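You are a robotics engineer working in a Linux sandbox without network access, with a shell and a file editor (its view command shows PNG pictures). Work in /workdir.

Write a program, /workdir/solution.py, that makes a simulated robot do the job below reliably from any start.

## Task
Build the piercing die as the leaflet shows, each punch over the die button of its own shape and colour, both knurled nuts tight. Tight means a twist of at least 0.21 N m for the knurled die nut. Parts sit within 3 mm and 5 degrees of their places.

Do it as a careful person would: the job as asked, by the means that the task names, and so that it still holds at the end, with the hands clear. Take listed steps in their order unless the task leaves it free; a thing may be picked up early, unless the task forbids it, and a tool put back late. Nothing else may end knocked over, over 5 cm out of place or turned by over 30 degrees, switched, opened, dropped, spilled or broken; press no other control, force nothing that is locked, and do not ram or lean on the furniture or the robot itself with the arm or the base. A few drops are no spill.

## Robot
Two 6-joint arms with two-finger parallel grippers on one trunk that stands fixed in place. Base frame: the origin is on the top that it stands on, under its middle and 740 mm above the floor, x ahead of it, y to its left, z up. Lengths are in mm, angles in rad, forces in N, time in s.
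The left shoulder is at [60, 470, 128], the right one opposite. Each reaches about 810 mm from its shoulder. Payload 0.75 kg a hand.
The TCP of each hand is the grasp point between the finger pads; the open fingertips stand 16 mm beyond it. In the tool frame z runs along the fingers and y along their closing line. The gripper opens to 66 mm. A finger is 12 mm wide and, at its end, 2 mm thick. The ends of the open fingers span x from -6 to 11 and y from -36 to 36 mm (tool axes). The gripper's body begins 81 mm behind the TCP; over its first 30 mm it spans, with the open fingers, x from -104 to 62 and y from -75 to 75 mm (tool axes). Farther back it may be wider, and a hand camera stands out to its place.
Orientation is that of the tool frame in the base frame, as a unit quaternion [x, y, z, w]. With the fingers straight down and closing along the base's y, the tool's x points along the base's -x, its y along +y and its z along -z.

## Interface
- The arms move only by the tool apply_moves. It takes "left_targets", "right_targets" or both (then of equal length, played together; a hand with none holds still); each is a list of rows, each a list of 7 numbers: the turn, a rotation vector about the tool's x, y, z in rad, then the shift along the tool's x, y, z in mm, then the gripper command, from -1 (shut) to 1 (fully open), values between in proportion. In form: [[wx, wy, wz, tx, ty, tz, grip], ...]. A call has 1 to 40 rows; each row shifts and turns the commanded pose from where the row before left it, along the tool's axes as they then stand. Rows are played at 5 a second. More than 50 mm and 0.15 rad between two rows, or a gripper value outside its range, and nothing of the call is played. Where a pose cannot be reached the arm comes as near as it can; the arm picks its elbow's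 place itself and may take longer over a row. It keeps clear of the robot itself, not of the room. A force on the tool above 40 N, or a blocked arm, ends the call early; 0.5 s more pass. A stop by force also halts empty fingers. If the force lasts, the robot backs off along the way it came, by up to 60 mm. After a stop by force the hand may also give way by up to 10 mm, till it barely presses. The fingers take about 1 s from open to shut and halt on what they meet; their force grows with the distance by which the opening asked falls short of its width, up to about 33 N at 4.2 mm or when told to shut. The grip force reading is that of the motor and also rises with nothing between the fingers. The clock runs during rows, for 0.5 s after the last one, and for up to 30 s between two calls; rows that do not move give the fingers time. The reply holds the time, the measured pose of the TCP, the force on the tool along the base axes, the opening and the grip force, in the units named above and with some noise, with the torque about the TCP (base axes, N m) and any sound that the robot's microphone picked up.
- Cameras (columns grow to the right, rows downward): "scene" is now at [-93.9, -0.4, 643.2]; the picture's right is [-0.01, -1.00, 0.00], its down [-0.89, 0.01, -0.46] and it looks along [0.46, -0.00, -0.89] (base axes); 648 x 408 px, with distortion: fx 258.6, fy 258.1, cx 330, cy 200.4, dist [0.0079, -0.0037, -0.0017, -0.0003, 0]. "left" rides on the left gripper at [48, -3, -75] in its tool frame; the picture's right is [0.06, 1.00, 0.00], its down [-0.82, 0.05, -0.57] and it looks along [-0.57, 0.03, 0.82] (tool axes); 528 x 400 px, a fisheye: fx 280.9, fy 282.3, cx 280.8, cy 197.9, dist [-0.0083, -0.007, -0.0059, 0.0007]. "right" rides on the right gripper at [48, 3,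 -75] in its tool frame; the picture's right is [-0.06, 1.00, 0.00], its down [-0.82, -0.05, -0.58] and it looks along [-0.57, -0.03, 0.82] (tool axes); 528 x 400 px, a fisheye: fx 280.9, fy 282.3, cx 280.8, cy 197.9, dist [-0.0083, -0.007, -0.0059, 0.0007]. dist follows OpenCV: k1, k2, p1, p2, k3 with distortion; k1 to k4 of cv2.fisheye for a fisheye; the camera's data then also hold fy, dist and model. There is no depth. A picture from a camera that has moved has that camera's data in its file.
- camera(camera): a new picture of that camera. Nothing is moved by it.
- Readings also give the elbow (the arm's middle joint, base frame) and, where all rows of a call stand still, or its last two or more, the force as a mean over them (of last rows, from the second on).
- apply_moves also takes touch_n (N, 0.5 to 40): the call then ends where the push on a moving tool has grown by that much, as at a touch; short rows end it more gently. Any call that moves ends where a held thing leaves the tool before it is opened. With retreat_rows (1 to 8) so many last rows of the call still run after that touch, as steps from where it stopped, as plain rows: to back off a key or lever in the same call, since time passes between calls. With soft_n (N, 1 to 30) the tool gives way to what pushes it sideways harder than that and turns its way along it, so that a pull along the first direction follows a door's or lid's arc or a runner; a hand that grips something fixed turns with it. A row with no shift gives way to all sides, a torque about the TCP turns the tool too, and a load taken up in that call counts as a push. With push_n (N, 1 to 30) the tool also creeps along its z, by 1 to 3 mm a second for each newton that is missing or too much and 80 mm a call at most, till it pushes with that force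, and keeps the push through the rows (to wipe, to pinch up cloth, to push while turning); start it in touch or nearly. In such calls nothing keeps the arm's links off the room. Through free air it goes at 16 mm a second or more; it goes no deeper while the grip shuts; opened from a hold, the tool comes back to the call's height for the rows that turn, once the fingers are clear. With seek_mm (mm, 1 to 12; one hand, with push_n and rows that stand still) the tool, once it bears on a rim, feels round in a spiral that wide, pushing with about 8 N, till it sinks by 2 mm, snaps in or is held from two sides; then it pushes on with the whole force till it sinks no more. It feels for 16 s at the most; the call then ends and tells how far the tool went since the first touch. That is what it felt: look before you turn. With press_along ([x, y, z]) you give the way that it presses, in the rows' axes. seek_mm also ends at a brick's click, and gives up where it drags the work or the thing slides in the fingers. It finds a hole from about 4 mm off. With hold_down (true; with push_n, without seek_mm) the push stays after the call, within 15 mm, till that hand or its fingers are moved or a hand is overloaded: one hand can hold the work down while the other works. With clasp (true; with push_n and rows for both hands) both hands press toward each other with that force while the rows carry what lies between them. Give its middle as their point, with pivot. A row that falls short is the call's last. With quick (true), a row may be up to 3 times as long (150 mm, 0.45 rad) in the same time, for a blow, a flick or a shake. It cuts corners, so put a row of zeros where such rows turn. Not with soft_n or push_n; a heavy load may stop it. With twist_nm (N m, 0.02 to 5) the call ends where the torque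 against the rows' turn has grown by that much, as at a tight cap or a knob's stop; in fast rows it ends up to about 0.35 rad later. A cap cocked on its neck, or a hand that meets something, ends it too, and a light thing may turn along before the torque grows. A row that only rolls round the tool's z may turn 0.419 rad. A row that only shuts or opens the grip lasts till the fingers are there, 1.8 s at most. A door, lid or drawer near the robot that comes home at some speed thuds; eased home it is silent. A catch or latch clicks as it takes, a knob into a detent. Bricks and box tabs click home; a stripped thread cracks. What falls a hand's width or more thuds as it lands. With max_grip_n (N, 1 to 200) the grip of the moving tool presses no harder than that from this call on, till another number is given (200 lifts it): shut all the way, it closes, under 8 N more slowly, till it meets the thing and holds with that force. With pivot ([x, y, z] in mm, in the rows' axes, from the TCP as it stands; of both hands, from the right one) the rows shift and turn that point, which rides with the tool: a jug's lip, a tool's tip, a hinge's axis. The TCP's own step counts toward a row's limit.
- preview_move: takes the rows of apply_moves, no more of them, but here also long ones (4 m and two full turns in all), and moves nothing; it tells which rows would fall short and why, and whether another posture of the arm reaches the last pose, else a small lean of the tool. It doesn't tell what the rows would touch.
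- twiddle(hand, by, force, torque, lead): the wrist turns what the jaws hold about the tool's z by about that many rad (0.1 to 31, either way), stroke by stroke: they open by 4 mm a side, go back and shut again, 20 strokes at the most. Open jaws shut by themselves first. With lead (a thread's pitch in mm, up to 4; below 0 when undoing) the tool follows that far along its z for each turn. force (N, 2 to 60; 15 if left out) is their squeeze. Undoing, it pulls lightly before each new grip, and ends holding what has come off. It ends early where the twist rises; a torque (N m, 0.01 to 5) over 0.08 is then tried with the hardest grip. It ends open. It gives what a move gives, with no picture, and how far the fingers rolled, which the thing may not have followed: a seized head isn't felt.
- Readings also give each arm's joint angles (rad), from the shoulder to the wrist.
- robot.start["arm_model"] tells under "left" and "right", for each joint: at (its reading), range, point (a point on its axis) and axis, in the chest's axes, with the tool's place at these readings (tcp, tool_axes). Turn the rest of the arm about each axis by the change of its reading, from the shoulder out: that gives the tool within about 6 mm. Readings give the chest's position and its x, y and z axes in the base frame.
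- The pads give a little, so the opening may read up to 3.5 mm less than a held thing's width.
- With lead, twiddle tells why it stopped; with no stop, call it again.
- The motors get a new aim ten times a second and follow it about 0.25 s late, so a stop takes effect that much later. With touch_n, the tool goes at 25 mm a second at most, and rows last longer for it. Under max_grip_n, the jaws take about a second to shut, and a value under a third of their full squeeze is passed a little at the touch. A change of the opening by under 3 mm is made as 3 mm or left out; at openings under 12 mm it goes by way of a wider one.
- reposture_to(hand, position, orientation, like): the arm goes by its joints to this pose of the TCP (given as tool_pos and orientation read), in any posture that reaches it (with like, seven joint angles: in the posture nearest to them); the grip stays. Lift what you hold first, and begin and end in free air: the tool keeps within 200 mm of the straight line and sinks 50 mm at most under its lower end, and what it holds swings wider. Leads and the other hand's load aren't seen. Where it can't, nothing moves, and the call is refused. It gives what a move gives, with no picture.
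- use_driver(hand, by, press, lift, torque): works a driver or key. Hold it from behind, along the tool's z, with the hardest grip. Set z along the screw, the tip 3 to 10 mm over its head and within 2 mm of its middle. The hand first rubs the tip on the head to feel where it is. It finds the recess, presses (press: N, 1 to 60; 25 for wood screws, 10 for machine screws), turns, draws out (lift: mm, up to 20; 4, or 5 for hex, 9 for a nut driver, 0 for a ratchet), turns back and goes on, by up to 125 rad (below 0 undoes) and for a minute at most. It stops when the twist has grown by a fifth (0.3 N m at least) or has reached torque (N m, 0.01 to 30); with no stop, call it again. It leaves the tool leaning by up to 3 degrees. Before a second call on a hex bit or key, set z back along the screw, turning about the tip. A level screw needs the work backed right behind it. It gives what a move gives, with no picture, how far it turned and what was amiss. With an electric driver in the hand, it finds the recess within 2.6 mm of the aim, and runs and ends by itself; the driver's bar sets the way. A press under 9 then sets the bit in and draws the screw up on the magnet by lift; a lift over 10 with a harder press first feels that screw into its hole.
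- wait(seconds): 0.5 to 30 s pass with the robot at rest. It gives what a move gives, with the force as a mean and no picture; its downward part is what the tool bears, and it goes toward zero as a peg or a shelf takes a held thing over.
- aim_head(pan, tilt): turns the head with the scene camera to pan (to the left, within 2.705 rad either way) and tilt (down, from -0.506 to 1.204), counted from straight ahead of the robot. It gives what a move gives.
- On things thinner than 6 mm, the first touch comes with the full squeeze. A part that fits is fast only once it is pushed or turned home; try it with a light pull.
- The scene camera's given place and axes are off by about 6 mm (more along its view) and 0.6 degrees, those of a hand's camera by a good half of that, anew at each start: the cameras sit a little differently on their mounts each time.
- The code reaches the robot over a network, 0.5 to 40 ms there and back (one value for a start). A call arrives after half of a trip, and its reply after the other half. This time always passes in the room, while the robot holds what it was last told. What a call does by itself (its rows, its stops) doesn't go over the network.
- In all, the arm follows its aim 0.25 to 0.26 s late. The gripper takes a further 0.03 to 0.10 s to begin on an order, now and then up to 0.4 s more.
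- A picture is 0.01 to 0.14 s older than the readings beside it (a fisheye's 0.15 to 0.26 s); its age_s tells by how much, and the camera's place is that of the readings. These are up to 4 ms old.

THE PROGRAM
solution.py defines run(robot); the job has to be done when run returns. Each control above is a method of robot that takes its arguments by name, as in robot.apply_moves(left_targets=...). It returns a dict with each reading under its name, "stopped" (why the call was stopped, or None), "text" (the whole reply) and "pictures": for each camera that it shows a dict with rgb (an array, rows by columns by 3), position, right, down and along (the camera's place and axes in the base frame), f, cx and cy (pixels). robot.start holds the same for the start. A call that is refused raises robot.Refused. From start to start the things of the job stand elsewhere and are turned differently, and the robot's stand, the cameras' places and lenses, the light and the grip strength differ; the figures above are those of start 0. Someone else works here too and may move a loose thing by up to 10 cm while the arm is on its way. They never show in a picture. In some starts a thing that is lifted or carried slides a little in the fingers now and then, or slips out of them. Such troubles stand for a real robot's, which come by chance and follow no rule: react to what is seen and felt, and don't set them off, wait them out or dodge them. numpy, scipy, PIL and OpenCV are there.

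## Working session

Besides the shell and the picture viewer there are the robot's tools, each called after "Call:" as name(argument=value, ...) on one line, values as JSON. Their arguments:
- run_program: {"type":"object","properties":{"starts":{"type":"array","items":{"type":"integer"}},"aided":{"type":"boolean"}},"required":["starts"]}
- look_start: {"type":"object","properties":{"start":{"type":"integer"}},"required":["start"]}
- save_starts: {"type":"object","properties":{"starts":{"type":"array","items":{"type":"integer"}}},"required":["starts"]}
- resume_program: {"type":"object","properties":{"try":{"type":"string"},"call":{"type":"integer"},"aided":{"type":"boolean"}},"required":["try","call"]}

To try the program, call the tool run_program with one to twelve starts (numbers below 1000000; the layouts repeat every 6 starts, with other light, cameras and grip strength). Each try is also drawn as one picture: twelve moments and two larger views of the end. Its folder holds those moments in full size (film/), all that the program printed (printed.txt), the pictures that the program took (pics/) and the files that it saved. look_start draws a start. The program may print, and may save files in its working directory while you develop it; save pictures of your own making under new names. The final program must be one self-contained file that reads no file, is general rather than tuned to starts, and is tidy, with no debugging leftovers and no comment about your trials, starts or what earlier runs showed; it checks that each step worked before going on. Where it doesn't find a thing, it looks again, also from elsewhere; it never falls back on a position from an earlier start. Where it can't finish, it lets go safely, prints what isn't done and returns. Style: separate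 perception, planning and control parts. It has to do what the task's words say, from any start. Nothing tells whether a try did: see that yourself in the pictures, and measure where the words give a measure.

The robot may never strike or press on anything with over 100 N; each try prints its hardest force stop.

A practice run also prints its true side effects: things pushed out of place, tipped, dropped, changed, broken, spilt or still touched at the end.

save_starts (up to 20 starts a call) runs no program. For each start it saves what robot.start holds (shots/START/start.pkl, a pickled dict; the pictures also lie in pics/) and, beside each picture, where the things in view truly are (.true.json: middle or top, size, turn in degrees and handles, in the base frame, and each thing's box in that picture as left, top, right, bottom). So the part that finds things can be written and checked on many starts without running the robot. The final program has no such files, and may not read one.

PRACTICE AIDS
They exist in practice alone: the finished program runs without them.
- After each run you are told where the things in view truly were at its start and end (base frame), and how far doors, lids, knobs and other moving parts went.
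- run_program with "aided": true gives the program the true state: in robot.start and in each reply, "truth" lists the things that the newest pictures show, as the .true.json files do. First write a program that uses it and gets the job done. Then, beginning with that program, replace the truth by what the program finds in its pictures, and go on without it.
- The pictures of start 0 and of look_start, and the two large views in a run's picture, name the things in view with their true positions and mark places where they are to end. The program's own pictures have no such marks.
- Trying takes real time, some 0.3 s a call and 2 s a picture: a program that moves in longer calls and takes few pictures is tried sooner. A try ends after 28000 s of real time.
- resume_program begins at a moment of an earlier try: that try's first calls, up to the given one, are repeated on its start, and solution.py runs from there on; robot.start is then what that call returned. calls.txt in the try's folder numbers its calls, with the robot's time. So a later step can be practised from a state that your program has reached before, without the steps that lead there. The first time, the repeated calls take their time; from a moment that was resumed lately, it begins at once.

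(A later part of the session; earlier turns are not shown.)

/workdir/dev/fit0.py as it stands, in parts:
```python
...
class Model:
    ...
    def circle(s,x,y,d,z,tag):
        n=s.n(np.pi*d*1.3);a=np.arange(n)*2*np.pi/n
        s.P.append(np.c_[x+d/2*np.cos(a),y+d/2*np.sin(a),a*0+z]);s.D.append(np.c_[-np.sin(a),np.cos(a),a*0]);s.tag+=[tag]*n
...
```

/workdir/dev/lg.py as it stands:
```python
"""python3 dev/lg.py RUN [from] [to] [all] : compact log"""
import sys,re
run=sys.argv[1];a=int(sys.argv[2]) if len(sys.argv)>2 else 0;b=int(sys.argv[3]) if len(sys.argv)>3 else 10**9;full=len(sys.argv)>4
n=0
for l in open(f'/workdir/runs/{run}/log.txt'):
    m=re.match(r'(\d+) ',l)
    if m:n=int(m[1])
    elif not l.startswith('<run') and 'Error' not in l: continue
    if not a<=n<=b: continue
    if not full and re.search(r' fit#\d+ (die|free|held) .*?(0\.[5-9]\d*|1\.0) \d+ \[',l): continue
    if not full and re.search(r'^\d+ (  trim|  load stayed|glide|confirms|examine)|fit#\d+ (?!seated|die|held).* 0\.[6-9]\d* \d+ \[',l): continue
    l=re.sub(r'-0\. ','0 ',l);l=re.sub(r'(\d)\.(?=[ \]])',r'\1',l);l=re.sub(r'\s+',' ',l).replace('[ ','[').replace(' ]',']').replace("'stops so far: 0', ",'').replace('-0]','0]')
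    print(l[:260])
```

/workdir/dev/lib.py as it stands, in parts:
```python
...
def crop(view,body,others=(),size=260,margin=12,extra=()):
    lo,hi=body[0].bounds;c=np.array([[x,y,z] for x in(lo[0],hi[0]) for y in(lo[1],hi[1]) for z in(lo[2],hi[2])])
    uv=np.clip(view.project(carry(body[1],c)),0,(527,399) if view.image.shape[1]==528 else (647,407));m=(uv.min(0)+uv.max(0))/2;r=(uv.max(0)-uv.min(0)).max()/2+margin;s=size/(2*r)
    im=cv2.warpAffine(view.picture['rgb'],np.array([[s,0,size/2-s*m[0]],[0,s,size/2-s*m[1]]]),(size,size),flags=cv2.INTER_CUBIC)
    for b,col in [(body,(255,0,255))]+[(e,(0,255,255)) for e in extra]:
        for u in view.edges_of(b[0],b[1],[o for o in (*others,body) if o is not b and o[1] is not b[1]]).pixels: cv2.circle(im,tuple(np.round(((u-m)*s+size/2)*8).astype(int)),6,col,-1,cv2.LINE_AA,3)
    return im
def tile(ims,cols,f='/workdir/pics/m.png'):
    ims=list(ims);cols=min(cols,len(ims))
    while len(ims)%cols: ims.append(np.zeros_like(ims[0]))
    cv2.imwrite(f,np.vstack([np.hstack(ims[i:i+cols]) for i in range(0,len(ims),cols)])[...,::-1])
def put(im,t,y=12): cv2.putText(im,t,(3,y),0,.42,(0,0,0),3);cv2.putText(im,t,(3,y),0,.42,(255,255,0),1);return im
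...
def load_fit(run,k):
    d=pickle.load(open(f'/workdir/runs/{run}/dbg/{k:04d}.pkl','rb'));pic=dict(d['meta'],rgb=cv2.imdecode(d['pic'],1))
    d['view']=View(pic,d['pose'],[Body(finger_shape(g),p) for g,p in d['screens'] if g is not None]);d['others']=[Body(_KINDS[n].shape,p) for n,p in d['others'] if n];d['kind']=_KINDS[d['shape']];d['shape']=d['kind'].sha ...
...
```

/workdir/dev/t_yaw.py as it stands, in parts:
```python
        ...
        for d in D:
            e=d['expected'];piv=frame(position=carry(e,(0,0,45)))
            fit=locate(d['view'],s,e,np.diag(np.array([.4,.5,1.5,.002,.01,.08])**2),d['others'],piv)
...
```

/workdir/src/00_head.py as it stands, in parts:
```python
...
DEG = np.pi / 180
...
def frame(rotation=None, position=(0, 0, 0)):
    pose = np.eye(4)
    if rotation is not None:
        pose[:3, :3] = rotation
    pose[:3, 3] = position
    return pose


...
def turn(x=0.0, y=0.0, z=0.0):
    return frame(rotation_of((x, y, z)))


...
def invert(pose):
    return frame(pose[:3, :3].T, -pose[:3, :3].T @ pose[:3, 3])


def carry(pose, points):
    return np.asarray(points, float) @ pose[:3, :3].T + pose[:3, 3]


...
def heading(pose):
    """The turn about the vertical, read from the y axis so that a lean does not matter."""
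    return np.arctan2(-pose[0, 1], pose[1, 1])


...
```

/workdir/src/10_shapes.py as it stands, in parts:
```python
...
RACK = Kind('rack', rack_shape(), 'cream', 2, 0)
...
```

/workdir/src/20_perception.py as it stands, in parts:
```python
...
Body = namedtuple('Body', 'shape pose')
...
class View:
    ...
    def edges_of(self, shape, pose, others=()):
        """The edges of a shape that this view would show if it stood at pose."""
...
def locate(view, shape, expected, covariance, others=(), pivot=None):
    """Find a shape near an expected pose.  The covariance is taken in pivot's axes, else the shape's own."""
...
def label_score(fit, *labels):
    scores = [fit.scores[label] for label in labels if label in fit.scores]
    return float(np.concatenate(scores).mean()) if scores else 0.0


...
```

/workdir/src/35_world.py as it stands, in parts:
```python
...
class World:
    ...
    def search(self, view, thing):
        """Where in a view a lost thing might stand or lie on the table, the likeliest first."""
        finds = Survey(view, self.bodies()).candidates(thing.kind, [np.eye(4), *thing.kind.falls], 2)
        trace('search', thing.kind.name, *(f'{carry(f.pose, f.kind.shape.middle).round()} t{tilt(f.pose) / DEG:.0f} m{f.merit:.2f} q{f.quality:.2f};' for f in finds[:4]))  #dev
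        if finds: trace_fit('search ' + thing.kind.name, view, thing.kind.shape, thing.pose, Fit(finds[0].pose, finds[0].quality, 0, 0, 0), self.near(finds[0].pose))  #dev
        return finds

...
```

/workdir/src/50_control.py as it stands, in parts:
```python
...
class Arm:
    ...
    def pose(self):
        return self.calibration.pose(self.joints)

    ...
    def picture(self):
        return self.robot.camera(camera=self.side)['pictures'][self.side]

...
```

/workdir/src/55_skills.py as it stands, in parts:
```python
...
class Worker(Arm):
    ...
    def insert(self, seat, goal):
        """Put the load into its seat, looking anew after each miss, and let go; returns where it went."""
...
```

```bash
cd /workdir && python3 dev/lg.py 020_start6 925 1062 all | grep -v "trim\|glide\|preview\| die 0\|^[0-9]* gap" | cut -c1-210 | head -90
```

```text
927 fit#166 seated diamond punch 0.85 106 [-0.5 -0.1 -0.1 0 0 0] 
927 fit#167 free diamond punch 0.86 106 [-0.3 0 -0.2 0.3 -0.7 0] 
927 TRUTH diamond piercing punch [140.0, 49.0, 64.0] [39.0, 89.0] 90.0 0 
927 CHECKPOINT fitting the cross punch robot 1056s real 1025s 
928 leg cross punch right final 2.3 [64.3 -218.1 64.5 15.7 -15.7 88.9] 
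932 fit#168 cross punch 0.25 131 [0.8 7.7 0.2 0 0 0] 
932 SETBACK the cross punch is not where it was 
935 CHECKPOINT fitting the cross punch robot 1070s real 1035s 
938 fit#170 berth cross punch 0.26 142 [-1.3 3 8.8 -2.5 -0.4 -1.1] 
938 search cross punch [423 396 10] t86 m0.10 q0.67; [422 394 10] t85 m0.10 q0.61; [404 354 25] t0 m0.08 q0.32; [421 394 10] t85 m0.04 q0.28; 
938 fit#171 search cross punch 0.67 0 [358.4 611.9 -20.1 -21.6 -110.3 119.4] 
941 search cross punch [-13 -55 10] t86 m0.06 q0.45; [-14 -55 10] t85 m0.06 q0.45; [-14 -55 10] t86 m0.06 q0.44; [-13 -55 10] t86 m0.06 q0.42; 
941 fit#172 search cross punch 0.45 0 [-77.5 161 -20.1 -67.1 64.1 -69.2] 
944 fit#174 berth cross punch 0.0 0 [0 0 0 0 0 0] 
944 search cross punch [407 397 25] t0 m0.10 q0.38; [373 330 25] t0 m0.10 q0.36; [418 308 10] t85 m0.09 q0.41; [418 308 10] t85 m0.08 q0.40; 
944 fit#175 search cross punch 0.38 0 [343.1 612.9 -5 0 0 -94] 
947 fit#177 berth cross punch 0.24 142 [-3 -3.2 9.1 3.9 -3.6 0] 
947 search cross punch [359 344 25] t0 m0.08 q0.31; [-50 -29 10] t85 m0.06 q0.39; [-50 -29 10] t85 m0.06 q0.39; [-50 -29 10] t85 m0.05 q0.34; 
947 fit#178 search cross punch 0.31 0 [294.7 559.5 -5 0 0 -86.1] 
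952 fit#180 berth cross punch 0.0 0 [0 0 0 0 0 0] 
952 search cross punch [34 244 25] t0 m0.08 q0.27; [25 217 25] t0 m0.08 q0.25; [39 236 10] t85 m0.06 q0.22; [27 214 10] t86 m0.05 q0.16; 
952 fit#181 search cross punch 0.27 0 [-29.9 459.4 -5 0 0 -61.9] 
955 fit#183 berth cross punch 0.12 79 [-0.1 -0.1 17.3 0.2 -0.2 0] 
955 search cross punch [397 -432 10] t86 m0.04 q0.25; [398 -432 10] t86 m0.04 q0.25; [396 -432 10] t85 m0.04 q0.23; [396 -432 10] t85 m0.04 q0.22; 
955 fit#184 search cross punch 0.25 0 [332.6 -216 -20.1 -77.3 43.6 -46.9] 
960 fit#186 berth cross punch 0.28 199 [1.8 1.3 15.3 -1.5 2.1 0.1] 
960 search cross punch [34 -212 10] t85 m0.19 q0.41; [28 -217 10] t85 m0.19 q0.40; [31 -191 10] t86 m0.18 q0.62; [31 -191 10] t86 m0.18 q0.62; 
960 fit#187 search cross punch 0.41 0 [-30.7 4.1 -19.9 31.5 96.5 -97.8] 
963 fit#189 berth cross punch 0.0 0 [0 0 0 0 0 0] 
963 search cross punch [200 342 25] t0 m0.01 q0.05; [174 318 25] t0 m0.01 q0.05; [152 332 10] t86 m0.00 q0.00; [152 332 10] t86 m0.00 q0.00; 
963 fit#190 search cross punch 0.05 0 [135.7 558.3 -5 0 0 -89.9] 
968 fit#192 berth cross punch 0.0 0 [0 0 0 0 0 0] 
968 search cross punch [86 -21 10] t86 m0.11 q0.80; [86 -23 10] t86 m0.10 q0.76; [87 -32 10] t86 m0.10 q0.72; [87 -31 10] t85 m0.08 q0.62; 
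968 fit#193 search cross punch 0.8 0 [21.4 194.5 -19.9 -80.1 34.6 34.9] 
971 fit#195 berth cross punch 0.0 0 [0 0 0 0 0 0] 
971 search cross punch [87 36 10] t86 m0.12 q0.73; [87 37 10] t86 m0.12 q0.72; [87 40 10] t86 m0.10 q0.59; [87 36 10] t86 m0.10 q0.59; 
971 fit#196 search cross punch 0.73 0 [22.5 252.3 -20.1 -6.4 118.9 -128.6] 
974 fit#198 berth cross punch 0.0 0 [0 0 0 0 0 0] 
974 search cross punch [427 -434 25] t0 m0.01 q0.06; [137 -312 10] t86 m0.01 q0.06; [137 -313 10] t85 m0.01 q0.05; [393 -458 25] t0 m0.01 q0.03; 
974 fit#199 search cross punch 0.06 0 [363.2 -218.3 -5 0 0 -89.9] 
979 fit#201 berth cross punch 0.0 0 [0 0 0 0 0 0] 
979 search cross punch [304 162 25] t0 m0.02 q0.09; [254 290 10] t85 m0.02 q0.12; [255 290 10] t85 m0.02 q0.10; [255 290 10] t85 m0.02 q0.09; 
979 fit#202 search cross punch 0.09 0 [239.5 378.2 -5 0 0 -43.5] 
982 fit#204 berth cross punch 0.0 0 [0 0 0 0 0 0] 
982 search cross punch [272 280 25] t0 m0.01 q0.04; [300 305 25] t0 m0.00 q0.02; [260 285 10] t86 m0.00 q0.00; [260 285 10] t86 m0.00 q0.00; 
982 fit#205 search cross punch 0.04 0 [207.5 495.8 -5 0 0 -89.9] 
987 fit#207 berth cross punch 0.0 0 [0 0 0 0 0 0] 
987 search cross punch [208 -458 25] t0 m0.00 q0.00; 
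987 fit#208 search cross punch 0.0 0 [143.2 -241.6 -5 0 0 -89.9] 
990 fit#210 berth cross punch 0.0 0 [0 0 0 0 0 0] 
990 search cross punch [220 -348 25] t0 m0.00 q0.00; [242 -368 25] t0 m0.00 q0.00; [202 -355 10] t86 m0.00 q0.00; [202 -355 10] t86 m0.00 q0.00; 
990 fit#211 search cross punch 0.0 0 [155.7 -131.6 -5 0 0 -89.9] 
993 fit#213 berth cross punch 0.0 0 [0 0 0 0 0 0] 
993 search cross punch [258 -228 25] t0 m0.00 q0.00; [238 -205 25] t0 m0.00 q0.00; [198 -198 10] t86 m0.00 q0.00; [198 -197 10] t86 m0.00 q0.00; 
993 fit#214 search cross punch 0.0 0 [193.2 -11.6 -5 0 0 -89.9] 
993 SETBACK the cross punch is nowhere to be seen 
996 CHECKPOINT fitting the cross punch robot 1180s real 1119s 
1001 fit#216 berth cross punch 0.29 217 [0.2 -2.4 29.6 0.6 -1.7 1.8] 
1001 search cross punch [403 354 25] t0 m0.09 q0.35; [-38 315 25] t0 m0.00 q0.00; [-40 322 10] t86 m0.00 q0.00; [-40 322 10] t86 m0.00 q0.00; 
1001 fit#217 search cross punch 0.35 0 [338.8 570.3 -5 0 0 -85.7] 
1004 search cross punch [-15 -55 10] t85 m0.06 q0.45; [-14 -55 10] t86 m0.06 q0.45; [-14 -55 10] t85 m0.06 q0.44; [-22 -52 10] t85 m0.06 q0.42; 
1004 fit#218 search cross punch 0.45 0 [-78.9 160.7 -20.1 -64.4 -68.4 74.2] 
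1007 fit#220 berth cross punch 0.0 0 [0 0 0 0 0 0] 
1007 search cross punch [385 359 25] t0 m0.12 q0.45; [424 434 25] t0 m0.11 q0.43; [421 308 10] t85 m0.09 q0.40; [419 310 10] t86 m0.07 q0.35; 
1007 fit#221 search cross punch 0.45 0 [320.5 574.6 -5 0 0 -93.6] 
1010 fit#223 berth cross punch 0.28 177 [-3.5 -3.9 16.4 4.9 -4.7 -0.1] 
1010 search cross punch [360 344 25] t0 m0.08 q0.28; [382 392 10] t86 m0.08 q0.48; [-52 -24 10] t85 m0.07 q0.44; [378 396 10] t86 m0.05 q0.31; 
1010 fit#224 search cross punch 0.28 0 [295.5 559.8 -5 0 0 -88] 
1015 fit#226 berth cross punch 0.0 0 [0 0 0 0 0 0] 
1015 search cross punch [29 225 25] t0 m0.09 q0.28; [36 220 10] t85 m0.06 q0.20; [28 199 25] t0 m0.06 q0.20; [31 222 10] t85 m0.05 q0.17; 
1015 fit#227 search cross punch 0.28 0 [-34.9 440.6 -5 0 0 -52.1] 
1018 fit#229 berth cross punch 0.08 66 [0.2 0 15.2 0.1 0.2 0] 
1018 search cross punch [410 -446 10] t86 m0.04 q0.23; [409 -446 10] t86 m0.04 q0.23; [409 -446 10] t85 m0.04 q0.22; [410 -445 10] t85 m0.03 q0.21; 
1018 fit#230 search cross punch 0.23 0 [345.3 -230.3 -20.1 -77.2 43.6 -47] 
1023 fit#232 berth cross punch 0.33 166 [-5 -4.4 13.4 3.5 -4.1 0.2] 
1023 search cross punch [55 -234 25] t0 m0.22 q0.84; [37 -221 25] t0 m0.19 q0.35; [31 -191 10] t86 m0.19 q0.66; [31 -191 10] t86 m0.19 q0.65; 
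1023 fit#233 search cross punch 0.84 0 [-9.7 -17.6 -5 0 0 -44.5] 
1024 leg cross punch right final 2.6 [56.3 -231.9 59.5 -23.4 -9.8 -132.9] 
1027 fit#234 cross punch 0.75 113 [2.6 -5.8 1.1 -0.2 0.1 0] 
1028 leg cross punch right final 2.6 [58.9 -237.7 59.5 -23.4 -9.8 -132.9] 
1030 fit#235 cross punch 0.75 113 [-0.1 0.2 1.2 -0.2 0.1 0] 
1032 fit#236 cross punch 0.69 134 [-0.4 -0.2 2.4 -0.3 0.1 0] 
1036 fit#237 cross punch 0.69 145 [0.2 -0.1 3.6 -0.5 0.2 0] 
1040 grasp [0.33 -0.36 -0.56] [0.1 0.2 0] lead [2 -35 8 -4 -7 4] F [3 8 -6] 
1043 load stayed [0.67, 0.67, 0.7] [0 0.1 0 0 0 0] 
1043 fit#238 held cross punch 0.67 122 [0.1 0 0 0 0 0] 
1048 load SLID [0.55, 0.61, 0.62, 0.69] [0 0.1 -0.5 0 0 0] 
1048 fit#239 held cross punch 0.61 250 [-0.1 0 -0.5 0 0 0] 
1048 fit#241 guide punch plate 0.79 61 [0.2 -0.4 0 0 0 -0.1] 
1053 load stayed [0.64, 0.64, 0.64, 0.71] [0 0 0 0 0 0] 
```

```bash
cd /workdir && cat dev/fits2.py; python3 dev/lg.py 020_start8 1100 1700 | cut -c1-170 | grep -v "^[0-9]* gap\|gripped\|rebase\|lost aim" | awk '/wrench \[/{printf "%s/%s ", $(NF-6), $(NF-8); w=1; next} {if(w)print ""; w=0; print}' | tail -75
```

```text
"""python3 dev/fits2.py size cols RUN:k,k RUN:k ... -> pics/m.png  (full uncropped-scale window round the thing; prefix r = raw)"""
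import sys;sys.path.insert(0,'/workdir/dev')
from lib import *
size=int(sys.argv[1]);ims=[]
for a in sys.argv[3:]:
    run,ks=a.split(':');run=run if '_' in run else '018_start'+run
    for k in ks.split(','):
        d=load_fit(run,int(k));ims.append(put(crop(d['view'],Body(d['shape'],d['fit']),d['others'],size,25),f"{run[-1]}:{k} {d['tag']} {d['q']:.2f}"))
tile(ims,int(sys.argv[2]))
1192 round nut [0 -0.02 2.11] [-0.8 -0.8 0] lead [-10 -30 -11 16 13 -23] F [5 -19 2] 
1198 turned [159.3 67.7 111] roll -2.5 lag -26 twist 0.1 F [1 1 6] 26.5 [([160.0, 59.0, 114.0], [105.0, 124.0], -176.0, 0)] 
1199 wrenched [159.3 67.7 111] roll -2.5 lag -26 twist 0.1 F [1 1 6] 26.5 [([160.0, 59.0, 114.0], [105.0, 124.0], -176.0, 0)] 
1207 round nut [0.28 0.11 -0.41] [-0.6 -0.4 0] lead [-9 3 -16 9 6 -8] F [-5 15 -3] 
1213 turned [159.5 67.6 109.2] roll -2.49 lag -28 twist 0.04 F [-2 11 1] 26.9 [([160.0, 58.0, 113.0], [104.0, 123.0], -97.0, 0)] 
1214 wrenched [159.5 67.6 109.2] roll -2.49 lag -28 twist 0.04 F [-2 11 1] 26.9 [([160.0, 58.0, 113.0], [104.0, 123.0], -97.0, 0)] 
1218 round nut [0.05 0.32 -0.13] [-0.5 -0.8 0] lead [-9 -37 -7 17 7 -15] F [3 -12 -4] 
1224 turned [159.3 67.6 108.9] roll -2.49 lag -26 twist 0.05 F [0 2 6] 26.5 [([160.0, 58.0, 112.0], [103.0, 122.0], -25.0, 0)] 
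1225 wrenched [159.3 67.6 108.9] roll -2.49 lag -26 twist 0.05 F [0 2 6] 26.5 [([160.0, 58.0, 112.0], [103.0, 122.0], -25.0, 0)] 
1233 round nut [0.31 1.07 0.61] [-0.3 -0.5 0] lead [-11 -37 -6 11 3 -17] F [4 -10 -3] 
1239 turned [158.6 68.4 110.3] roll -2.49 lag -27 twist 0.08 F [-2 2 7] 26.9 [([160.0, 58.0, 111.0], [102.0, 121.0], 52.0, 0)] 
1240 wrenched [158.6 68.4 110.3] roll -2.49 lag -27 twist 0.08 F [-2 2 7] 26.9 [([160.0, 58.0, 111.0], [102.0, 121.0], 52.0, 0)] 
1248 round nut [-0.03 0.46 -0.27] [-0.4 -0.5 0] lead [-11 5 -9 13 9 -22] F [1 -2 6] 
1254 turned [159.7 67.8 108] roll -2.48 lag -42 twist 0.33 F [-1 2 4] 26.5 [([161.0, 58.0, 110.0], [101.0, 120.0], 127.0, 0)] 
1255 wrenched [159.7 67.8 108] roll -2.48 lag -42 twist 0.33 F [-1 2 4] 26.5 [([161.0, 58.0, 110.0], [101.0, 120.0], 127.0, 0)] 
1263 round nut [0.34 0.6 -0.09] [-0.4 -0.3 0] lead [-10 -35 -6 16 6 -15] F [2 -8 -4] 
1270 turned [159.6 67.4 110.4] roll 1.83 lag -5 twist 0.2 F [-1 1 5] 26.5 [([160.0, 58.0, 110.0], [101.0, 120.0], 104.0, 0)] 
twist/lag twist/lag twist/lag twist/lag twist/lag twist/lag twist/lag twist/lag twist/lag twist/lag twist/lag twist/lag twist/lag twist/lag twist/lag twist/lag twist/lag twist/lag twist/lag twist/lag 
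1291 wrenched [159.3 67.8 109.7] roll 1.36 lag -39 twist 0.48 F [-2 6 3] 26.5 [([160.0, 59.0, 110.0], [100.0, 120.0], 80.0, 0)] 
1299 round nut [-0.46 -0.34 -0.66] [-0.5 0.7 0] lead [4 -41 -7 -4 -3 -4] F [3 -8 -5] 
1307 turned [158.3 67.3 109.2] roll 2.38 lag -7 twist 0.17 F [0 1 6] 26.5 [([160.0, 59.0, 110.0], [100.0, 120.0], 79.0, 0)] 
twist/lag twist/lag twist/lag twist/lag twist/lag twist/lag twist/lag 
1315 wrenched [158.2 67.5 109.1] roll 2.22 lag -25 twist 0.38 F [-3 10 2] 26.9 [([160.0, 59.0, 110.0], [100.0, 120.0], 73.0, 0)] 
1320 fit#209 seated nut 0.78 126 [0.3 0.9 0.1 0 0 0] 
1320 CHECKPOINT fitting the nut robot 1586s real 1874s 
1323 leg nut right final 3.8 [-18.1 -100.8 20 0 0 -60] 
1337 grasp [-0.39 0.35 -0.9] [0 0.2 0.1] lead [8 -45 1 3 -1 5] F [-2 12 -6] 
1345 fit#217 guide punch plate 0.0 0 [1.4 2.4 0 0 0 0.2] 
1350 fit#220 guide punch plate 0.0 0 [0 0 0 0 0 0] 
1361 lined [-0.2 -0.3 3.55] [-0.6 1.1 -0.2] lead [4 -17 0 6 -4 2] F [-4 -15 -4] 
1366 sunk [-0.74 0.42 -2.11] [-1.2 1.2 -0.1] lead [2 0 2 6 -3 1] F [-4 -12 6] 
1368 caught [158.8 -47.7 112.5] roll 1.67 lag 15 twist 0.14 F [-2 -10 7] 26.5 
1372 CHECKPOINT tighten robot 1655s real 1961s 
1375 fit#222 guide punch plate 0.0 0 [0 0 0 0 0 0] 
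1381 stroke -2.5221845180774904 2.577815481922509 
1387 round nut [0.51 -0.51 -0.24] [0.1 -0.1 0] lead [2 -52 9 7 -2 5] F [2 12 -3] 
1395 turned [159 -48.5 108.9] roll 2.57 lag 17 twist 0.07 F [-2 -8 4] 26.5 [([160.0, -57.0, 117.0], [107.0, 127.0], 161.0, 0)] 
1396 wrenched [159 -48.5 108.9] roll 2.57 lag 17 twist 0.07 F [-2 -8 4] 26.5 [([160.0, -57.0, 117.0], [107.0, 127.0], 161.0, 0)] 
1404 round nut [0.61 0.35 -0.37] [-0.2 -0.3 0] lead [0 -15 8 11 1 4] F [-2 -9 0] 
1411 turned [159.1 -49.1 109.5] roll 2.56 lag 16 twist 0.2 F [-2 -15 3] 26.1 [([160.0, -57.0, 116.0], [107.0, 126.0], -116.0, 0)] 
1412 wrenched [159.1 -49.1 109.5] roll 2.56 lag 16 twist 0.2 F [-2 -15 3] 26.1 [([160.0, -57.0, 116.0], [107.0, 126.0], -116.0, 0)] 
1420 round nut [-0.8 0.42 -0.52] [-0.8 -0.2 0] lead [0 -34 9 7 -2 4] F [-1 -7 -3] 
1426 turned [158.4 -47.8 109.6] roll 2.56 lag 22 twist 0.21 F [0 -7 4] 26.5 [([160.0, -57.0, 115.0], [106.0, 125.0], -47.0, 0)] 
1427 wrenched [158.4 -47.8 109.6] roll 2.56 lag 22 twist 0.21 F [0 -7 4] 26.5 [([160.0, -57.0, 115.0], [106.0, 125.0], -47.0, 0)] 
1435 round nut [0.09 -0.18 0.33] [-0.6 -0.1 0] lead [0 -59 23 9 1 -7] F [4 18 -2] 
1442 turned [158.7 -48.2 110.1] roll 2.55 lag 30 twist 0.29 F [-1 -6 7] 26.5 [([160.0, -57.0, 114.0], [105.0, 124.0], 37.0, 0)] 
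twist/lag 
1444 wrenched [158.7 -48.2 110.1] roll 2.59 lag 18 twist 0.27 F [-3 -14 3] 26.5 [([160.0, -57.0, 114.0], [105.0, 124.0], 35.0, 0)] 
1452 round nut [-0.65 0.37 -0.21] [0.1 0.4 0] lead [2 -58 19 7 -1 4] F [3 12 -2] 
1458 turned [157.7 -47.1 109.2] roll 2.56 lag 20 twist 0.1 F [-4 -16 0] 26.9 [([159.0, -57.0, 113.0], [104.0, 123.0], 117.0, 0)] 
1459 wrenched [157.7 -47.1 109.2] roll 2.56 lag 20 twist 0.1 F [-4 -16 0] 26.9 [([159.0, -57.0, 113.0], [104.0, 123.0], 117.0, 0)] 
1467 round nut [-0.41 0.38 -0.09] [-0.8 0.1 0] lead [2 -39 17 4 -4 0] F [-2 -5 -4] 
1475 turned [157.2 -48.6 113] roll 0.01 lag 5 twist 0.1 F [1 0 7] 26.5 [([159.0, -57.0, 113.0], [103.0, 122.0], -28.0, 0)] 
twist/lag twist/lag twist/lag twist/lag twist/lag twist/lag twist/lag twist/lag twist/lag twist/lag twist/lag twist/lag twist/lag twist/lag twist/lag twist/lag twist/lag twist/lag twist/lag twist/lag 
1496 wrenched [156.7 -48.2 112.7] roll 0.49 lag 20 twist 0.21 F [-1 -5 3] 26.5 [([159.0, -57.0, 113.0], [103.0, 122.0], -55.0, 0)] 
1504 round nut [-0.15 0.39 -0.33] [-0.7 0.4 0] lead [0 -35 -2 -3 5 4] F [3 17 1] 
1511 turned [138 -43.1 108.2] roll -1.38 lag 0 twist 0.06 F [-2 -1 6] 0.0 [([161.0, -58.0, 113.0], [103.0, 122.0], -44.0, 0)] 
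twist/lag twist/lag twist/lag twist/lag twist/lag twist/lag twist/lag twist/lag twist/lag twist/lag twist/lag twist/lag twist/lag twist/lag twist/lag twist/lag twist/lag twist/lag twist/lag twist/lag 
1532 wrenched [134.9 -41.4 106.8] roll -0.89 lag 7 twist 0.06 F [-3 0 4] 0.0 [([161.0, -58.0, 113.0], [103.0, 122.0], -41.0, 0)] 
1532 SETBACK the fingers have slipped off the nut 
1535 CHECKPOINT tighten robot 1902s real 2896s 
1544 stroke -2.515102316548842 2.5848976834511577 
1550 round nut [-0.32 -0.03 -1.89] [0.1 0.3 0] lead [1 -7 0 -4 7 4] F [1 4 3] 
1558 turned [157 -48.3 108.5] roll -1.2 lag 7 twist 0.12 F [0 -1 7] 26.5 [([160.0, -58.0, 112.0], [103.0, 122.0], -109.0, 0)] 
twist/lag twist/lag twist/lag twist/lag twist/lag twist/lag twist/lag twist/lag twist/lag twist/lag 
1569 wrenched [157.4 -48.5 108] roll -0.97 lag 28 twist 0.38 F [-1 -11 1] 26.9 [([159.0, -59.0, 112.0], [103.0, 122.0], -115.0, 0)] 
1574 fit#226 seated nut 0.69 127 [-1.2 0.2 0.1 0 0 0] 
1574 RECHECK 
1579 fit#229 guide punch plate 0.0 0 [0 0 0 0 0 0] 
1585 stroke -2.4508912186077825 2.4991087813922173 
1591 round nut [0.16 0.03 -0.91] [0.3 -0.3 0] lead [11 -57 16 -10 -10 8] F [5 -15 -1] 
1600 turned [140.9 80.6 103.6] roll -2.2 lag -3 twist 0.03 F [-1 1 7] 0.0 [([162.0, 58.0, 110.0], [100.0, 120.0], 81.0, 1)] 
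twist/lag twist/lag twist/lag twist/lag twist/lag twist/lag twist/lag twist/lag twist/lag twist/lag twist/lag twist/lag 
1613 wrenched [141.2 83.4 102] roll -2.49 lag -8 twist 0.12 F [-1 8 7] 0.0 [([161.0, 57.0, 110.0], [100.0, 120.0], 82.0, 0)] 
1619 END robot 2016s real 3255s 
```

```bash
cd /workdir && python3 - <<'EOF'
import sys;sys.path.insert(0,'/workdir/dev')
from lib import *
ims=[]
for k in (168,170,233):
    d=load_fit('020_start6',k);im=d['view'].picture['rgb'].copy()
    for b,col in [(Body(d['shape'],d['expected']),(255,0,255))]+[(o,(255,0,0)) for o in d['others'] if o.shape is RACK.shape]:
        for u in d['view'].edges_of(b.shape,b.pose).pixels: cv2.circle(im,tuple(np.round(u).astype(int)),0,col,-1)
    ims.append(put(im[:,64:464].copy(),str(k)))
tile(ims,3)
EOF
ls runs/020_start8/film | tail -5; python3 dev/lg.py 020_start6 770 930 all | grep "leg\|fit#.* \(round\|diamond\) punch\|glide\|grasp" | cut -c1-150 | head -32
```

```text
07_834s.png
08_1030s.png
09_1266s.png
10_1660s.png
11_2016s.png
773 fit#136 round punch 0.87 83 [3 -4.8 0.2 0 0 0] 
774 leg round punch right final 0.9 [58.6 -194.7 64 9.1 -7 104.6] 
777 fit#137 round punch 0.8 90 [0.1 0 0.2 0 0 0] 
779 fit#138 round punch 0.86 93 [0 0.1 0 0 0 0] 
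783 fit#139 round punch 0.88 93 [-0.2 0 -0.1 0 0 0] 
787 grasp [0.8 -0.39 -0.47] [-0.3 -0.1 -0.4] lead [-3 4 1 1 -5 -6] F [0 0 5] 
790 fit#140 held round punch 0.89 78 [0 -0.1 0 0 0 0] 
791 glide -4.0 [-0.66 -2.15 -25.04] [0.1 0 0.1] lead [-3 -30 -2 3 -3 -9] F [1 6 -10] 
792 glide -4.0 [-0.64 0.14 -17.56] [-0.1 0 0.3] lead [-7 -29 -9 5 -5 -9] F [0 0 -12] 
793 glide -4.0 [-0.3 0.35 -10.59] [0.9 0.2 0.1] lead [-4 -28 -9 -1 -2 6] F [-1 1 -12] 
794 glide -4.0 [-0.44 -0.7 -4.98] [0.1 0.4 -0.2] lead [-3 -24 -19 -5 7 2] F [-1 1 -12] 
795 glide -4.0 [0.5 1.76 2.65] [1.3 0.1 -0.1] lead [-3 -22 -15 -2 0 2] F [0 2 -9] 
799 fit#141 held round punch 0.81 164 [-0.1 0 0 0 0.1 0] 
802 fit#144 held round punch 0.85 164 [0 0 0 0 0.1 0] 
833 glide -4.0 [0.01 -0.36 26.86] [0.1 0.1 -0.1] lead [-2 -43 -1 2 -2 -4] F [4 25 1] 
834 glide -4.0 [-0.25 -0.29 20.66] [-0.4 0.2 -0.1] lead [-2 -2 -2 2 -4 -5] F [-1 -4 2] 
835 glide -4.0 [-0.05 -0.15 12.73] [0 0.1 0.2] lead [-2 -2 -5 1 3 -1] F [1 8 6] 
836 glide -4.0 [-0.32 -0.73 6.58] [-0.6 0.2 0.2] lead [-2 -2 -5 0 -4 3] F [-1 -8 2] 
837 glide -4.0 [-0.05 0.51 2.02] [-0.2 0.1 0.2] lead [-2 -5 8 1 -12 3] F [1 10 13] 
838 glide -4.0 [0.01 0.77 2.03] [0.1 0.1 0.2] lead [-2 5 2 1 -5 3] F [0 -2 12] 
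839 glide 0.0 [0.01 0.77 2.03] [0.1 0.1 0.2] lead [-2 6 2 1 -5 3] F [0 0 11] 
840 glide 4.0 [0.01 0.77 2.03] [0.1 0.1 0.2] lead [-1 4 9 0 0 4] F [2 8 14] 
841 glide 8 [-0.09 0.77 2.02] [0.1 0.1 0.1] lead [-2 12 13 0 1 3] F [0 -1 11] 
843 fit#147 held round punch 0.82 75 [0.1 0 0 0 0 0] 
848 fit#150 seated round punch 0.83 93 [0 0 0 0 0 0] 
848 fit#151 free round punch 0.84 93 [0 -0.2 0.5 0.1 -0.2 0] 
849 leg diamond punch right final 0.7 [56.8 -149.8 64 7.8 -7.9 89.6] 
853 fit#152 diamond punch 0.72 106 [2.1 -3.8 0.6 0 0 0] 
854 leg diamond punch right final 0.7 [58.9 -153.6 64 7.8 -7.9 89.6] 
856 fit#153 diamond punch 0.79 106 [0.3 0.7 0.2 0 0 0] 
858 fit#154 diamond punch 0.74 116 [-0.2 0.5 0.2 0 0 0] 
862 fit#155 diamond punch 0.75 119 [-0.1 -0.1 0 0 0 0] 
```

View /workdir/pics/m.png

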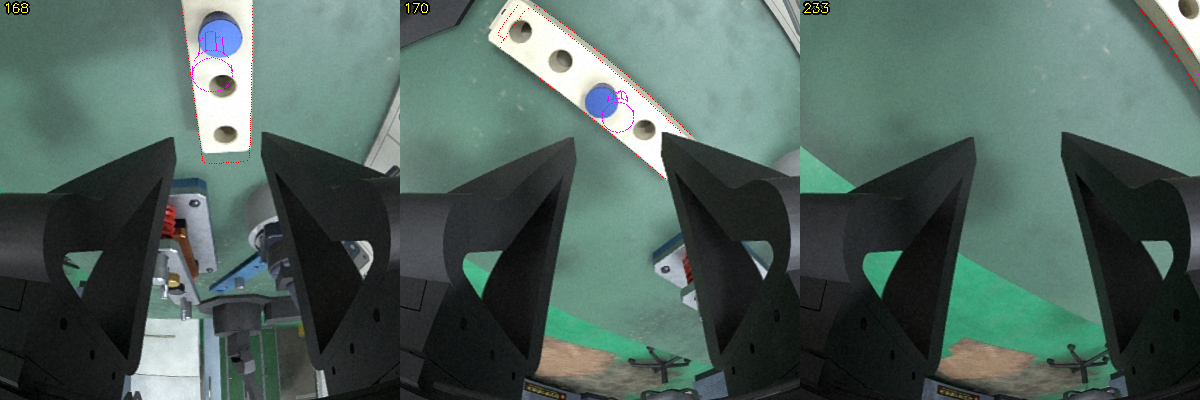

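```bash
cd /workdir && python3 - <<'EOF'
import sys;sys.path.insert(0,'/workdir/dev')
from lib import *
ims=[]
for k in (209,226):
    d=load_fit('020_start8',k);ims.append(put(crop(d['view'],Body(d['shape'],d['fit']),d['others'],400,45),str(k)))
im=cv2.imread('/workdir/runs/020_start8/film.png')[...,::-1];print(im.shape)
h,w=im.shape[:2];ims.append(cv2.resize(im[int(h*.55):,w//2:],(600,400)))
cv2.imwrite('/workdir/pics/m.png',np.hstack(ims)[...,::-1])
EOF
python3 dev/lg.py 020_start8 1068 1192 | cut -c1-170 | grep -v "^[0-9]* gap\|gripped\|rebase\|lost aim\|wrenched" | tail -22; grep "^\(14[789][0-9]\|15[01][0-9]\) \(wrench \|lost\|gripped\)" runs/020_start8/log.txt | sed 's/  */ /g' | cut -c1-130 | sed -n '1,2p;5,26p'
```

```text
(1000, 1280, 3)
1068 fit#194 seated top shoe 0.67 258 [0.1 -0.8 -0.3 -0.2 0 -0.6] 
1068 TRUTH top shoe [161.0, -1.0, 106.0] [89.0, 122.0] -90.0 0 
1068 CHECKPOINT fitting the nut robot 1218s real 1171s 
1068 costs [[7.5, 3.7], [3.8, 0.0]] 
1069 leg nut right final 3.7 [46.3 -291.4 20 0 0 120] 
1083 grasp [0.75 1.04 0.01] [0.2 0.2 -0.2] lead [7 -21 -1 21 -2 -5] F [-3 12 -3] 
1123 lined [0.47 1.88 0.31] [-0.7 -0.5 -0.4] lead [-3 -17 -8 18 -1 -1] F [-4 -22 -7] 
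1127 sunk [0.23 2.06 0.26] [-0.7 -0.4 -0.4] lead [-3 8 -9 17 0 0] F [-1 -8 6] 
1128 rubbed 1.5 
1128 sunk [-0.21 2.42 -4.71] [-1.3 -0.2 -0.5] lead [-4 -8 3 15 -8 -2] F [0 3 10] 
1129 caught [159.1 69 112.3] roll 2.71 lag -2 twist -0.01 F [0 3 9] 26.5 
1133 TRUTH knurled die nut [161.0, 59.0, 118.0] [108.0, 128.0] -123.0 0 
1133 CHECKPOINT tighten robot 1301s real 1271s 
1144 stroke -2.450904863929239 2.499095136070761 
1150 round nut [-0.62 0.34 0.25] [0.3 -0.1 0] lead [-7 -37 2 11 0 -7] F [2 -10 -3] 
1156 turned [159.4 68.3 109.7] roll -2.49 lag -20 twist 0.09 F [0 6 0] 26.9 [([160.0, 59.0, 117.0], [107.0, 127.0], -46.0, 0)] 
1165 round nut [-0.96 0.68 0.05] [0.3 0.1 0] lead [-8 6 -7 9 7 -17] F [-1 0 3] 
1171 turned [158.6 68.8 108.2] roll -2.49 lag -23 twist 0.13 F [-1 8 2] 26.1 [([160.0, 59.0, 116.0], [106.0, 126.0], 34.0, 0)] 
1177 round nut [-0.04 -0.01 0.55] [-0.3 -0.2 0] lead [-6 -35 -8 9 1 -18] F [3 -11 -2] 
1183 turned [159.7 67.8 109.7] roll -2.49 lag -23 twist 0.03 F [-1 5 4] 26.9 [([160.0, 59.0, 115.0], [106.0, 125.0], 111.0, 0)] 
1192 round nut [0 -0.02 2.11] [-0.8 -0.8 0] lead [-10 -30 -11 16 13 -23] F [5 -19 2] 
1472 gripped [159. -47.1 113.9] roll -2.52 lag -2 twist -0.02 F [ -4 -17 2] 26.5 
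1473 lost aim ['stopped in row 21 (right hand): the torque grew by the amount asked; the commanded pose is now the measured one']
1478 wrench [157.2 -48.5 112.9] roll 0.07 lag 22 twist 0.3 F [ 0 -1 5] 26.5 
1479 wrench [157.2 -48.6 112.9] roll 0.09 lag 25 twist 0.32 F [-1 -3 4] 26.5 
1480 wrench [157.1 -48.6 112.9] roll 0.11 lag 24 twist 0.29 F [-1 -6 6] 26.5 
1481 wrench [157.1 -48.5 112.9] roll 0.14 lag 22 twist 0.27 F [-1 -4 5] 26.5 
1482 wrench [157. -48.5 112.9] roll 0.16 lag 25 twist 0.22 F [-1 -3 5] 26.5 
1483 wrench [157. -48.5 112.9] roll 0.19 lag 24 twist 0.33 F [-1 -4 4] 26.5 
1484 wrench [156.9 -48.5 112.9] roll 0.21 lag 24 twist 0.3 F [-1 -4 6] 26.5 
1485 wrench [156.9 -48.5 112.8] roll 0.24 lag 21 twist 0.3 F [-1 -4 6] 26.5 
1486 wrench [157.1 -48.3 112.8] roll 0.27 lag 20 twist 0.17 F [ 0 -3 7] 26.5 
1487 wrench [157. -48.4 112.8] roll 0.3 lag 15 twist 0.19 F [ 0 -2 5] 26.5 
1488 wrench [157. -48.4 112.8] roll 0.32 lag 14 twist 0.18 F [ 0 -2 5] 26.5 
1489 wrench [157. -48.4 112.8] roll 0.35 lag 15 twist 0.19 F [ 1 -3 5] 26.5 
1490 wrench [157. -48.4 112.8] roll 0.37 lag 15 twist 0.24 F [ 1 -3 5] 26.5 
1491 wrench [157. -48.3 112.8] roll 0.39 lag 19 twist 0.19 F [-2 -4 4] 26.5 
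1492 wrench [156.9 -48.2 112.8] roll 0.42 lag 18 twist 0.25 F [ 0 -2 7] 26.5 
1493 wrench [156.8 -48.3 112.8] roll 0.44 lag 19 twist 0.2 F [-2 -4 4] 26.5 
1494 wrench [156.8 -48.2 112.8] roll 0.47 lag 19 twist 0.18 F [-2 -6 4] 26.5 
1495 wrench [156.7 -48.2 112.7] roll 0.49 lag 20 twist 0.21 F [-1 -5 3] 26.5 
1508 gripped [156.1 -50.2 108. ] roll -2.53 lag 3 twist 0.03 F [1 7 4] 26.9 
1509 lost aim ['stopped in row 9 (right hand): the held thing left the tool; the commanded pose is now the measured one']
1512 wrench [137.3 -42.8 107.5] roll -1.36 lag 2 twist 0.02 F [-2 1 6] 0.0 
1513 wrench [137.2 -42.8 107.4] roll -1.34 lag 8 twist 0.02 F [-3 -4 3] 0.0 
```

View /workdir/pics/m.png

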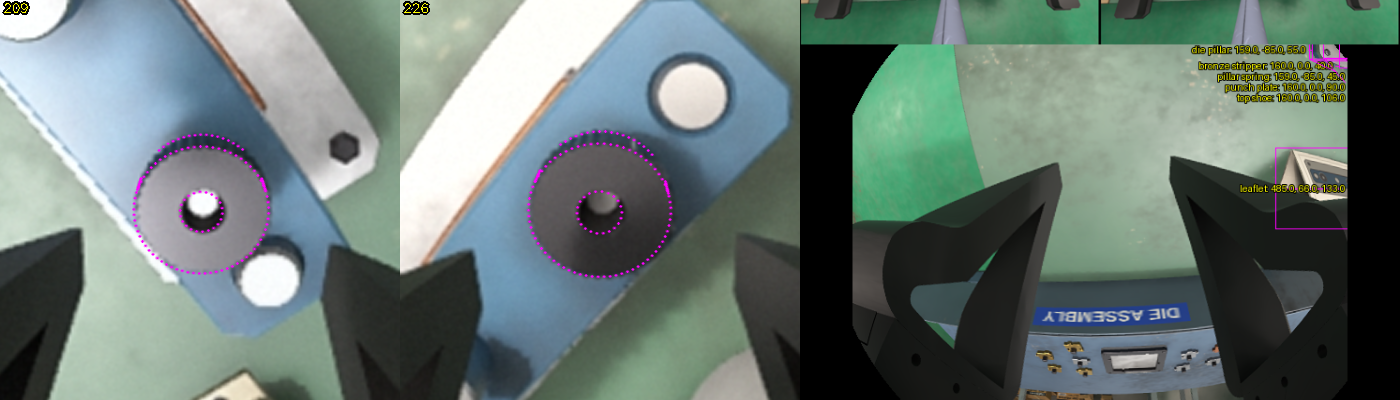

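```bash
cd /workdir && grep -l twiddle runs/*/calls.txt runs/*/log.txt runs/*/printed.txt 2>/dev/null; grep -h -i "twiddle\|rolled" runs/*/log.txt runs/*/printed.txt 2>/dev/null | cut -c1-300 | head -12; grep -c . runs/020_start8/calls.txt; grep "free nut\|seated nut" runs/0[12][09]*/log.txt | sed 's/  */ /g' | cut -c6-120
```

```text
runs/015_start3/calls.txt
runs/015_start3/log.txt
752 twiddle ['stops so far: 4, the hardest at 48 N', 'fingers rolled: 2.827', 'strokes: 4'] 65.8
755 twiddle ['stops so far: 4, the hardest at 48 N', 'fingers rolled: 0.593', 'strokes: 3'] 66.0
758 twiddle ['stops so far: 4, the hardest at 48 N', 'fingers rolled: 0.977', 'strokes: 3', 'stopped: the arm has no room for the strokes'] 21.4
1619
019_start7/log.txt:1945 fit#298 seated nut 0.69 128 [-0.2 0.1 0. -0. 0. 0. ]
019_start7/log.txt:1945 fit#299 free nut 0.69 128 [-0.3 -0. 0.6 -0.5 -0.2 0. ]
019_start9/log.txt:1470 fit#232 seated nut 0.74 127 [-0.1 0. 0.1 -0. 0. -0. ]
019_start9/log.txt:1470 fit#233 free nut 0.75 125 [ 0.1 -0. 0.7 0.1 0.7 -0. ]
019_start9/log.txt:1774 fit#247 seated nut 0.79 127 [-0.3 1. 0. -0. 0. -0. ]
019_start9/log.txt:1774 fit#248 free nut 0.79 128 [-0.5 1. 0.5 -0.8 0.2 -0. ]
020_start8/log.txt:1320 fit#209 seated nut 0.78 126 [ 0.3 0.9 0.1 -0. 0. 0. ]
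020_start8/log.txt:1320 fit#210 free nut 0.8 129 [ 0.2 0.7 0.5 -1.8 0.2 0. ]
020_start8/log.txt:1574 fit#226 seated nut 0.69 127 [-1.2 0.2 0.1 -0. -0. -0. ]
020_start8/log.txt:1574 fit#227 free nut 0.73 129 [-1. -0. 1. -0.4 -1.6 -0. ]
```

```bash
cd /workdir && cat > dev/t_yaw3.py <<'EOF'
import sys;sys.path.insert(0,'/workdir/dev')
from lib import *
import glob,re
for kind in ('cross','diamond'):
    for f in sorted(glob.glob('/workdir/runs/0[12][890]*/log.txt')):
        run=f.split('/')[-2];L=[l for l in open(f) if re.search(r'fit#\d+ held '+kind+' punch',l)]
        L=L[1:2]+(L[14:15]+L[34:35] if run=='020_start6' else [])
        for l in L:
            d=load_fit(run,int(re.search(r'fit#(\d+)',l)[1]));e=d['expected'];piv=frame(position=carry(e,(0,0,45)))
            fits=[locate(d['view'],d['shape'],e@turn(z=a*DEG),np.diag(np.array([.15,.5,1.5,.002,.03,.001 if a==0 else .07])**2),d['others'],piv) for a in (0,-36,-18,.01,18,36)]
            print(kind[:2],run[1:3],run[-1],' '.join(f'{heading(f.pose@invert(e))/DEG:4.0f}:{label_score(f,"shank"):.2f}/{f.quality:.2f}' for f in fits),len(fits[0].scores.get('shank',[])))
EOF
python3 dev/t_yaw3.py
```

```text
cr 18 1    0:0.68/0.70  -42:0.66/0.69  -40:0.64/0.67    2:0.71/0.72    4:0.73/0.74    6:0.70/0.72 179
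cr 18 3    0:0.57/0.64  -40:0.81/0.80  -39:0.77/0.78    5:0.74/0.75    6:0.70/0.73   49:0.81/0.80 168
cr 18 5    0:0.67/0.69  -42:0.66/0.68    1:0.72/0.72    2:0.73/0.73    3:0.72/0.73   46:0.64/0.67 186
cr 19 7    0:0.56/0.56  -42:0.58/0.58  -40:0.56/0.57    1:0.57/0.56    5:0.63/0.61    6:0.59/0.59 153
cr 19 9    0:0.71/0.74  -43:0.63/0.68   -0:0.71/0.74    1:0.73/0.75    2:0.71/0.74   45:0.63/0.69 173
cr 20 6   -0:0.59/0.66  -48:0.76/0.76   -7:0.68/0.71   -4:0.71/0.73   37:0.70/0.72   39:0.75/0.76 154
cr 20 6   -0:0.66/0.66  -47:0.71/0.70   -3:0.68/0.68   -1:0.68/0.67   -0:0.66/0.66   42:0.72/0.70 185
cr 20 6    0:0.58/0.63  -39:0.75/0.75  -38:0.73/0.74    6:0.68/0.70    8:0.70/0.72   50:0.74/0.75 178
cr 20 8    0:0.65/0.71  -41:0.64/0.70    0:0.68/0.72    2:0.69/0.73    5:0.65/0.71   47:0.63/0.69 169
di 18 1   -0:0.28/0.43  -45:0.60/0.63  -43:0.53/0.59   17:0.38/0.49   32:0.78/0.73   34:0.79/0.73 106
di 18 3   -0:0.37/0.51  -34:0.79/0.71  -24:0.78/0.71  -15:0.55/0.60   27:0.28/0.46   50:0.59/0.62 78
di 18 5   -0:0.31/0.52  -37:0.50/0.59  -25:0.47/0.60   26:0.75/0.75   27:0.84/0.81   29:0.87/0.83 103
di 19 7    0:0.67/0.69  -22:0.47/0.58  -14:0.58/0.65    1:0.67/0.69   13:0.57/0.61   30:0.30/0.49 101
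di 19 9    0:0.90/0.82  -36:0.45/0.62   -1:0.88/0.81    0:0.90/0.82    1:0.89/0.82   40:0.55/0.64 85
di 20 6    0:0.77/0.75  -23:0.44/0.57  -15:0.61/0.67    0:0.77/0.75   11:0.54/0.63   22:0.34/0.52 103
di 20 8    0:0.89/0.79  -35:0.33/0.54   -1:0.87/0.78    0:0.89/0.79    1:0.88/0.78   38:0.48/0.60 80
```

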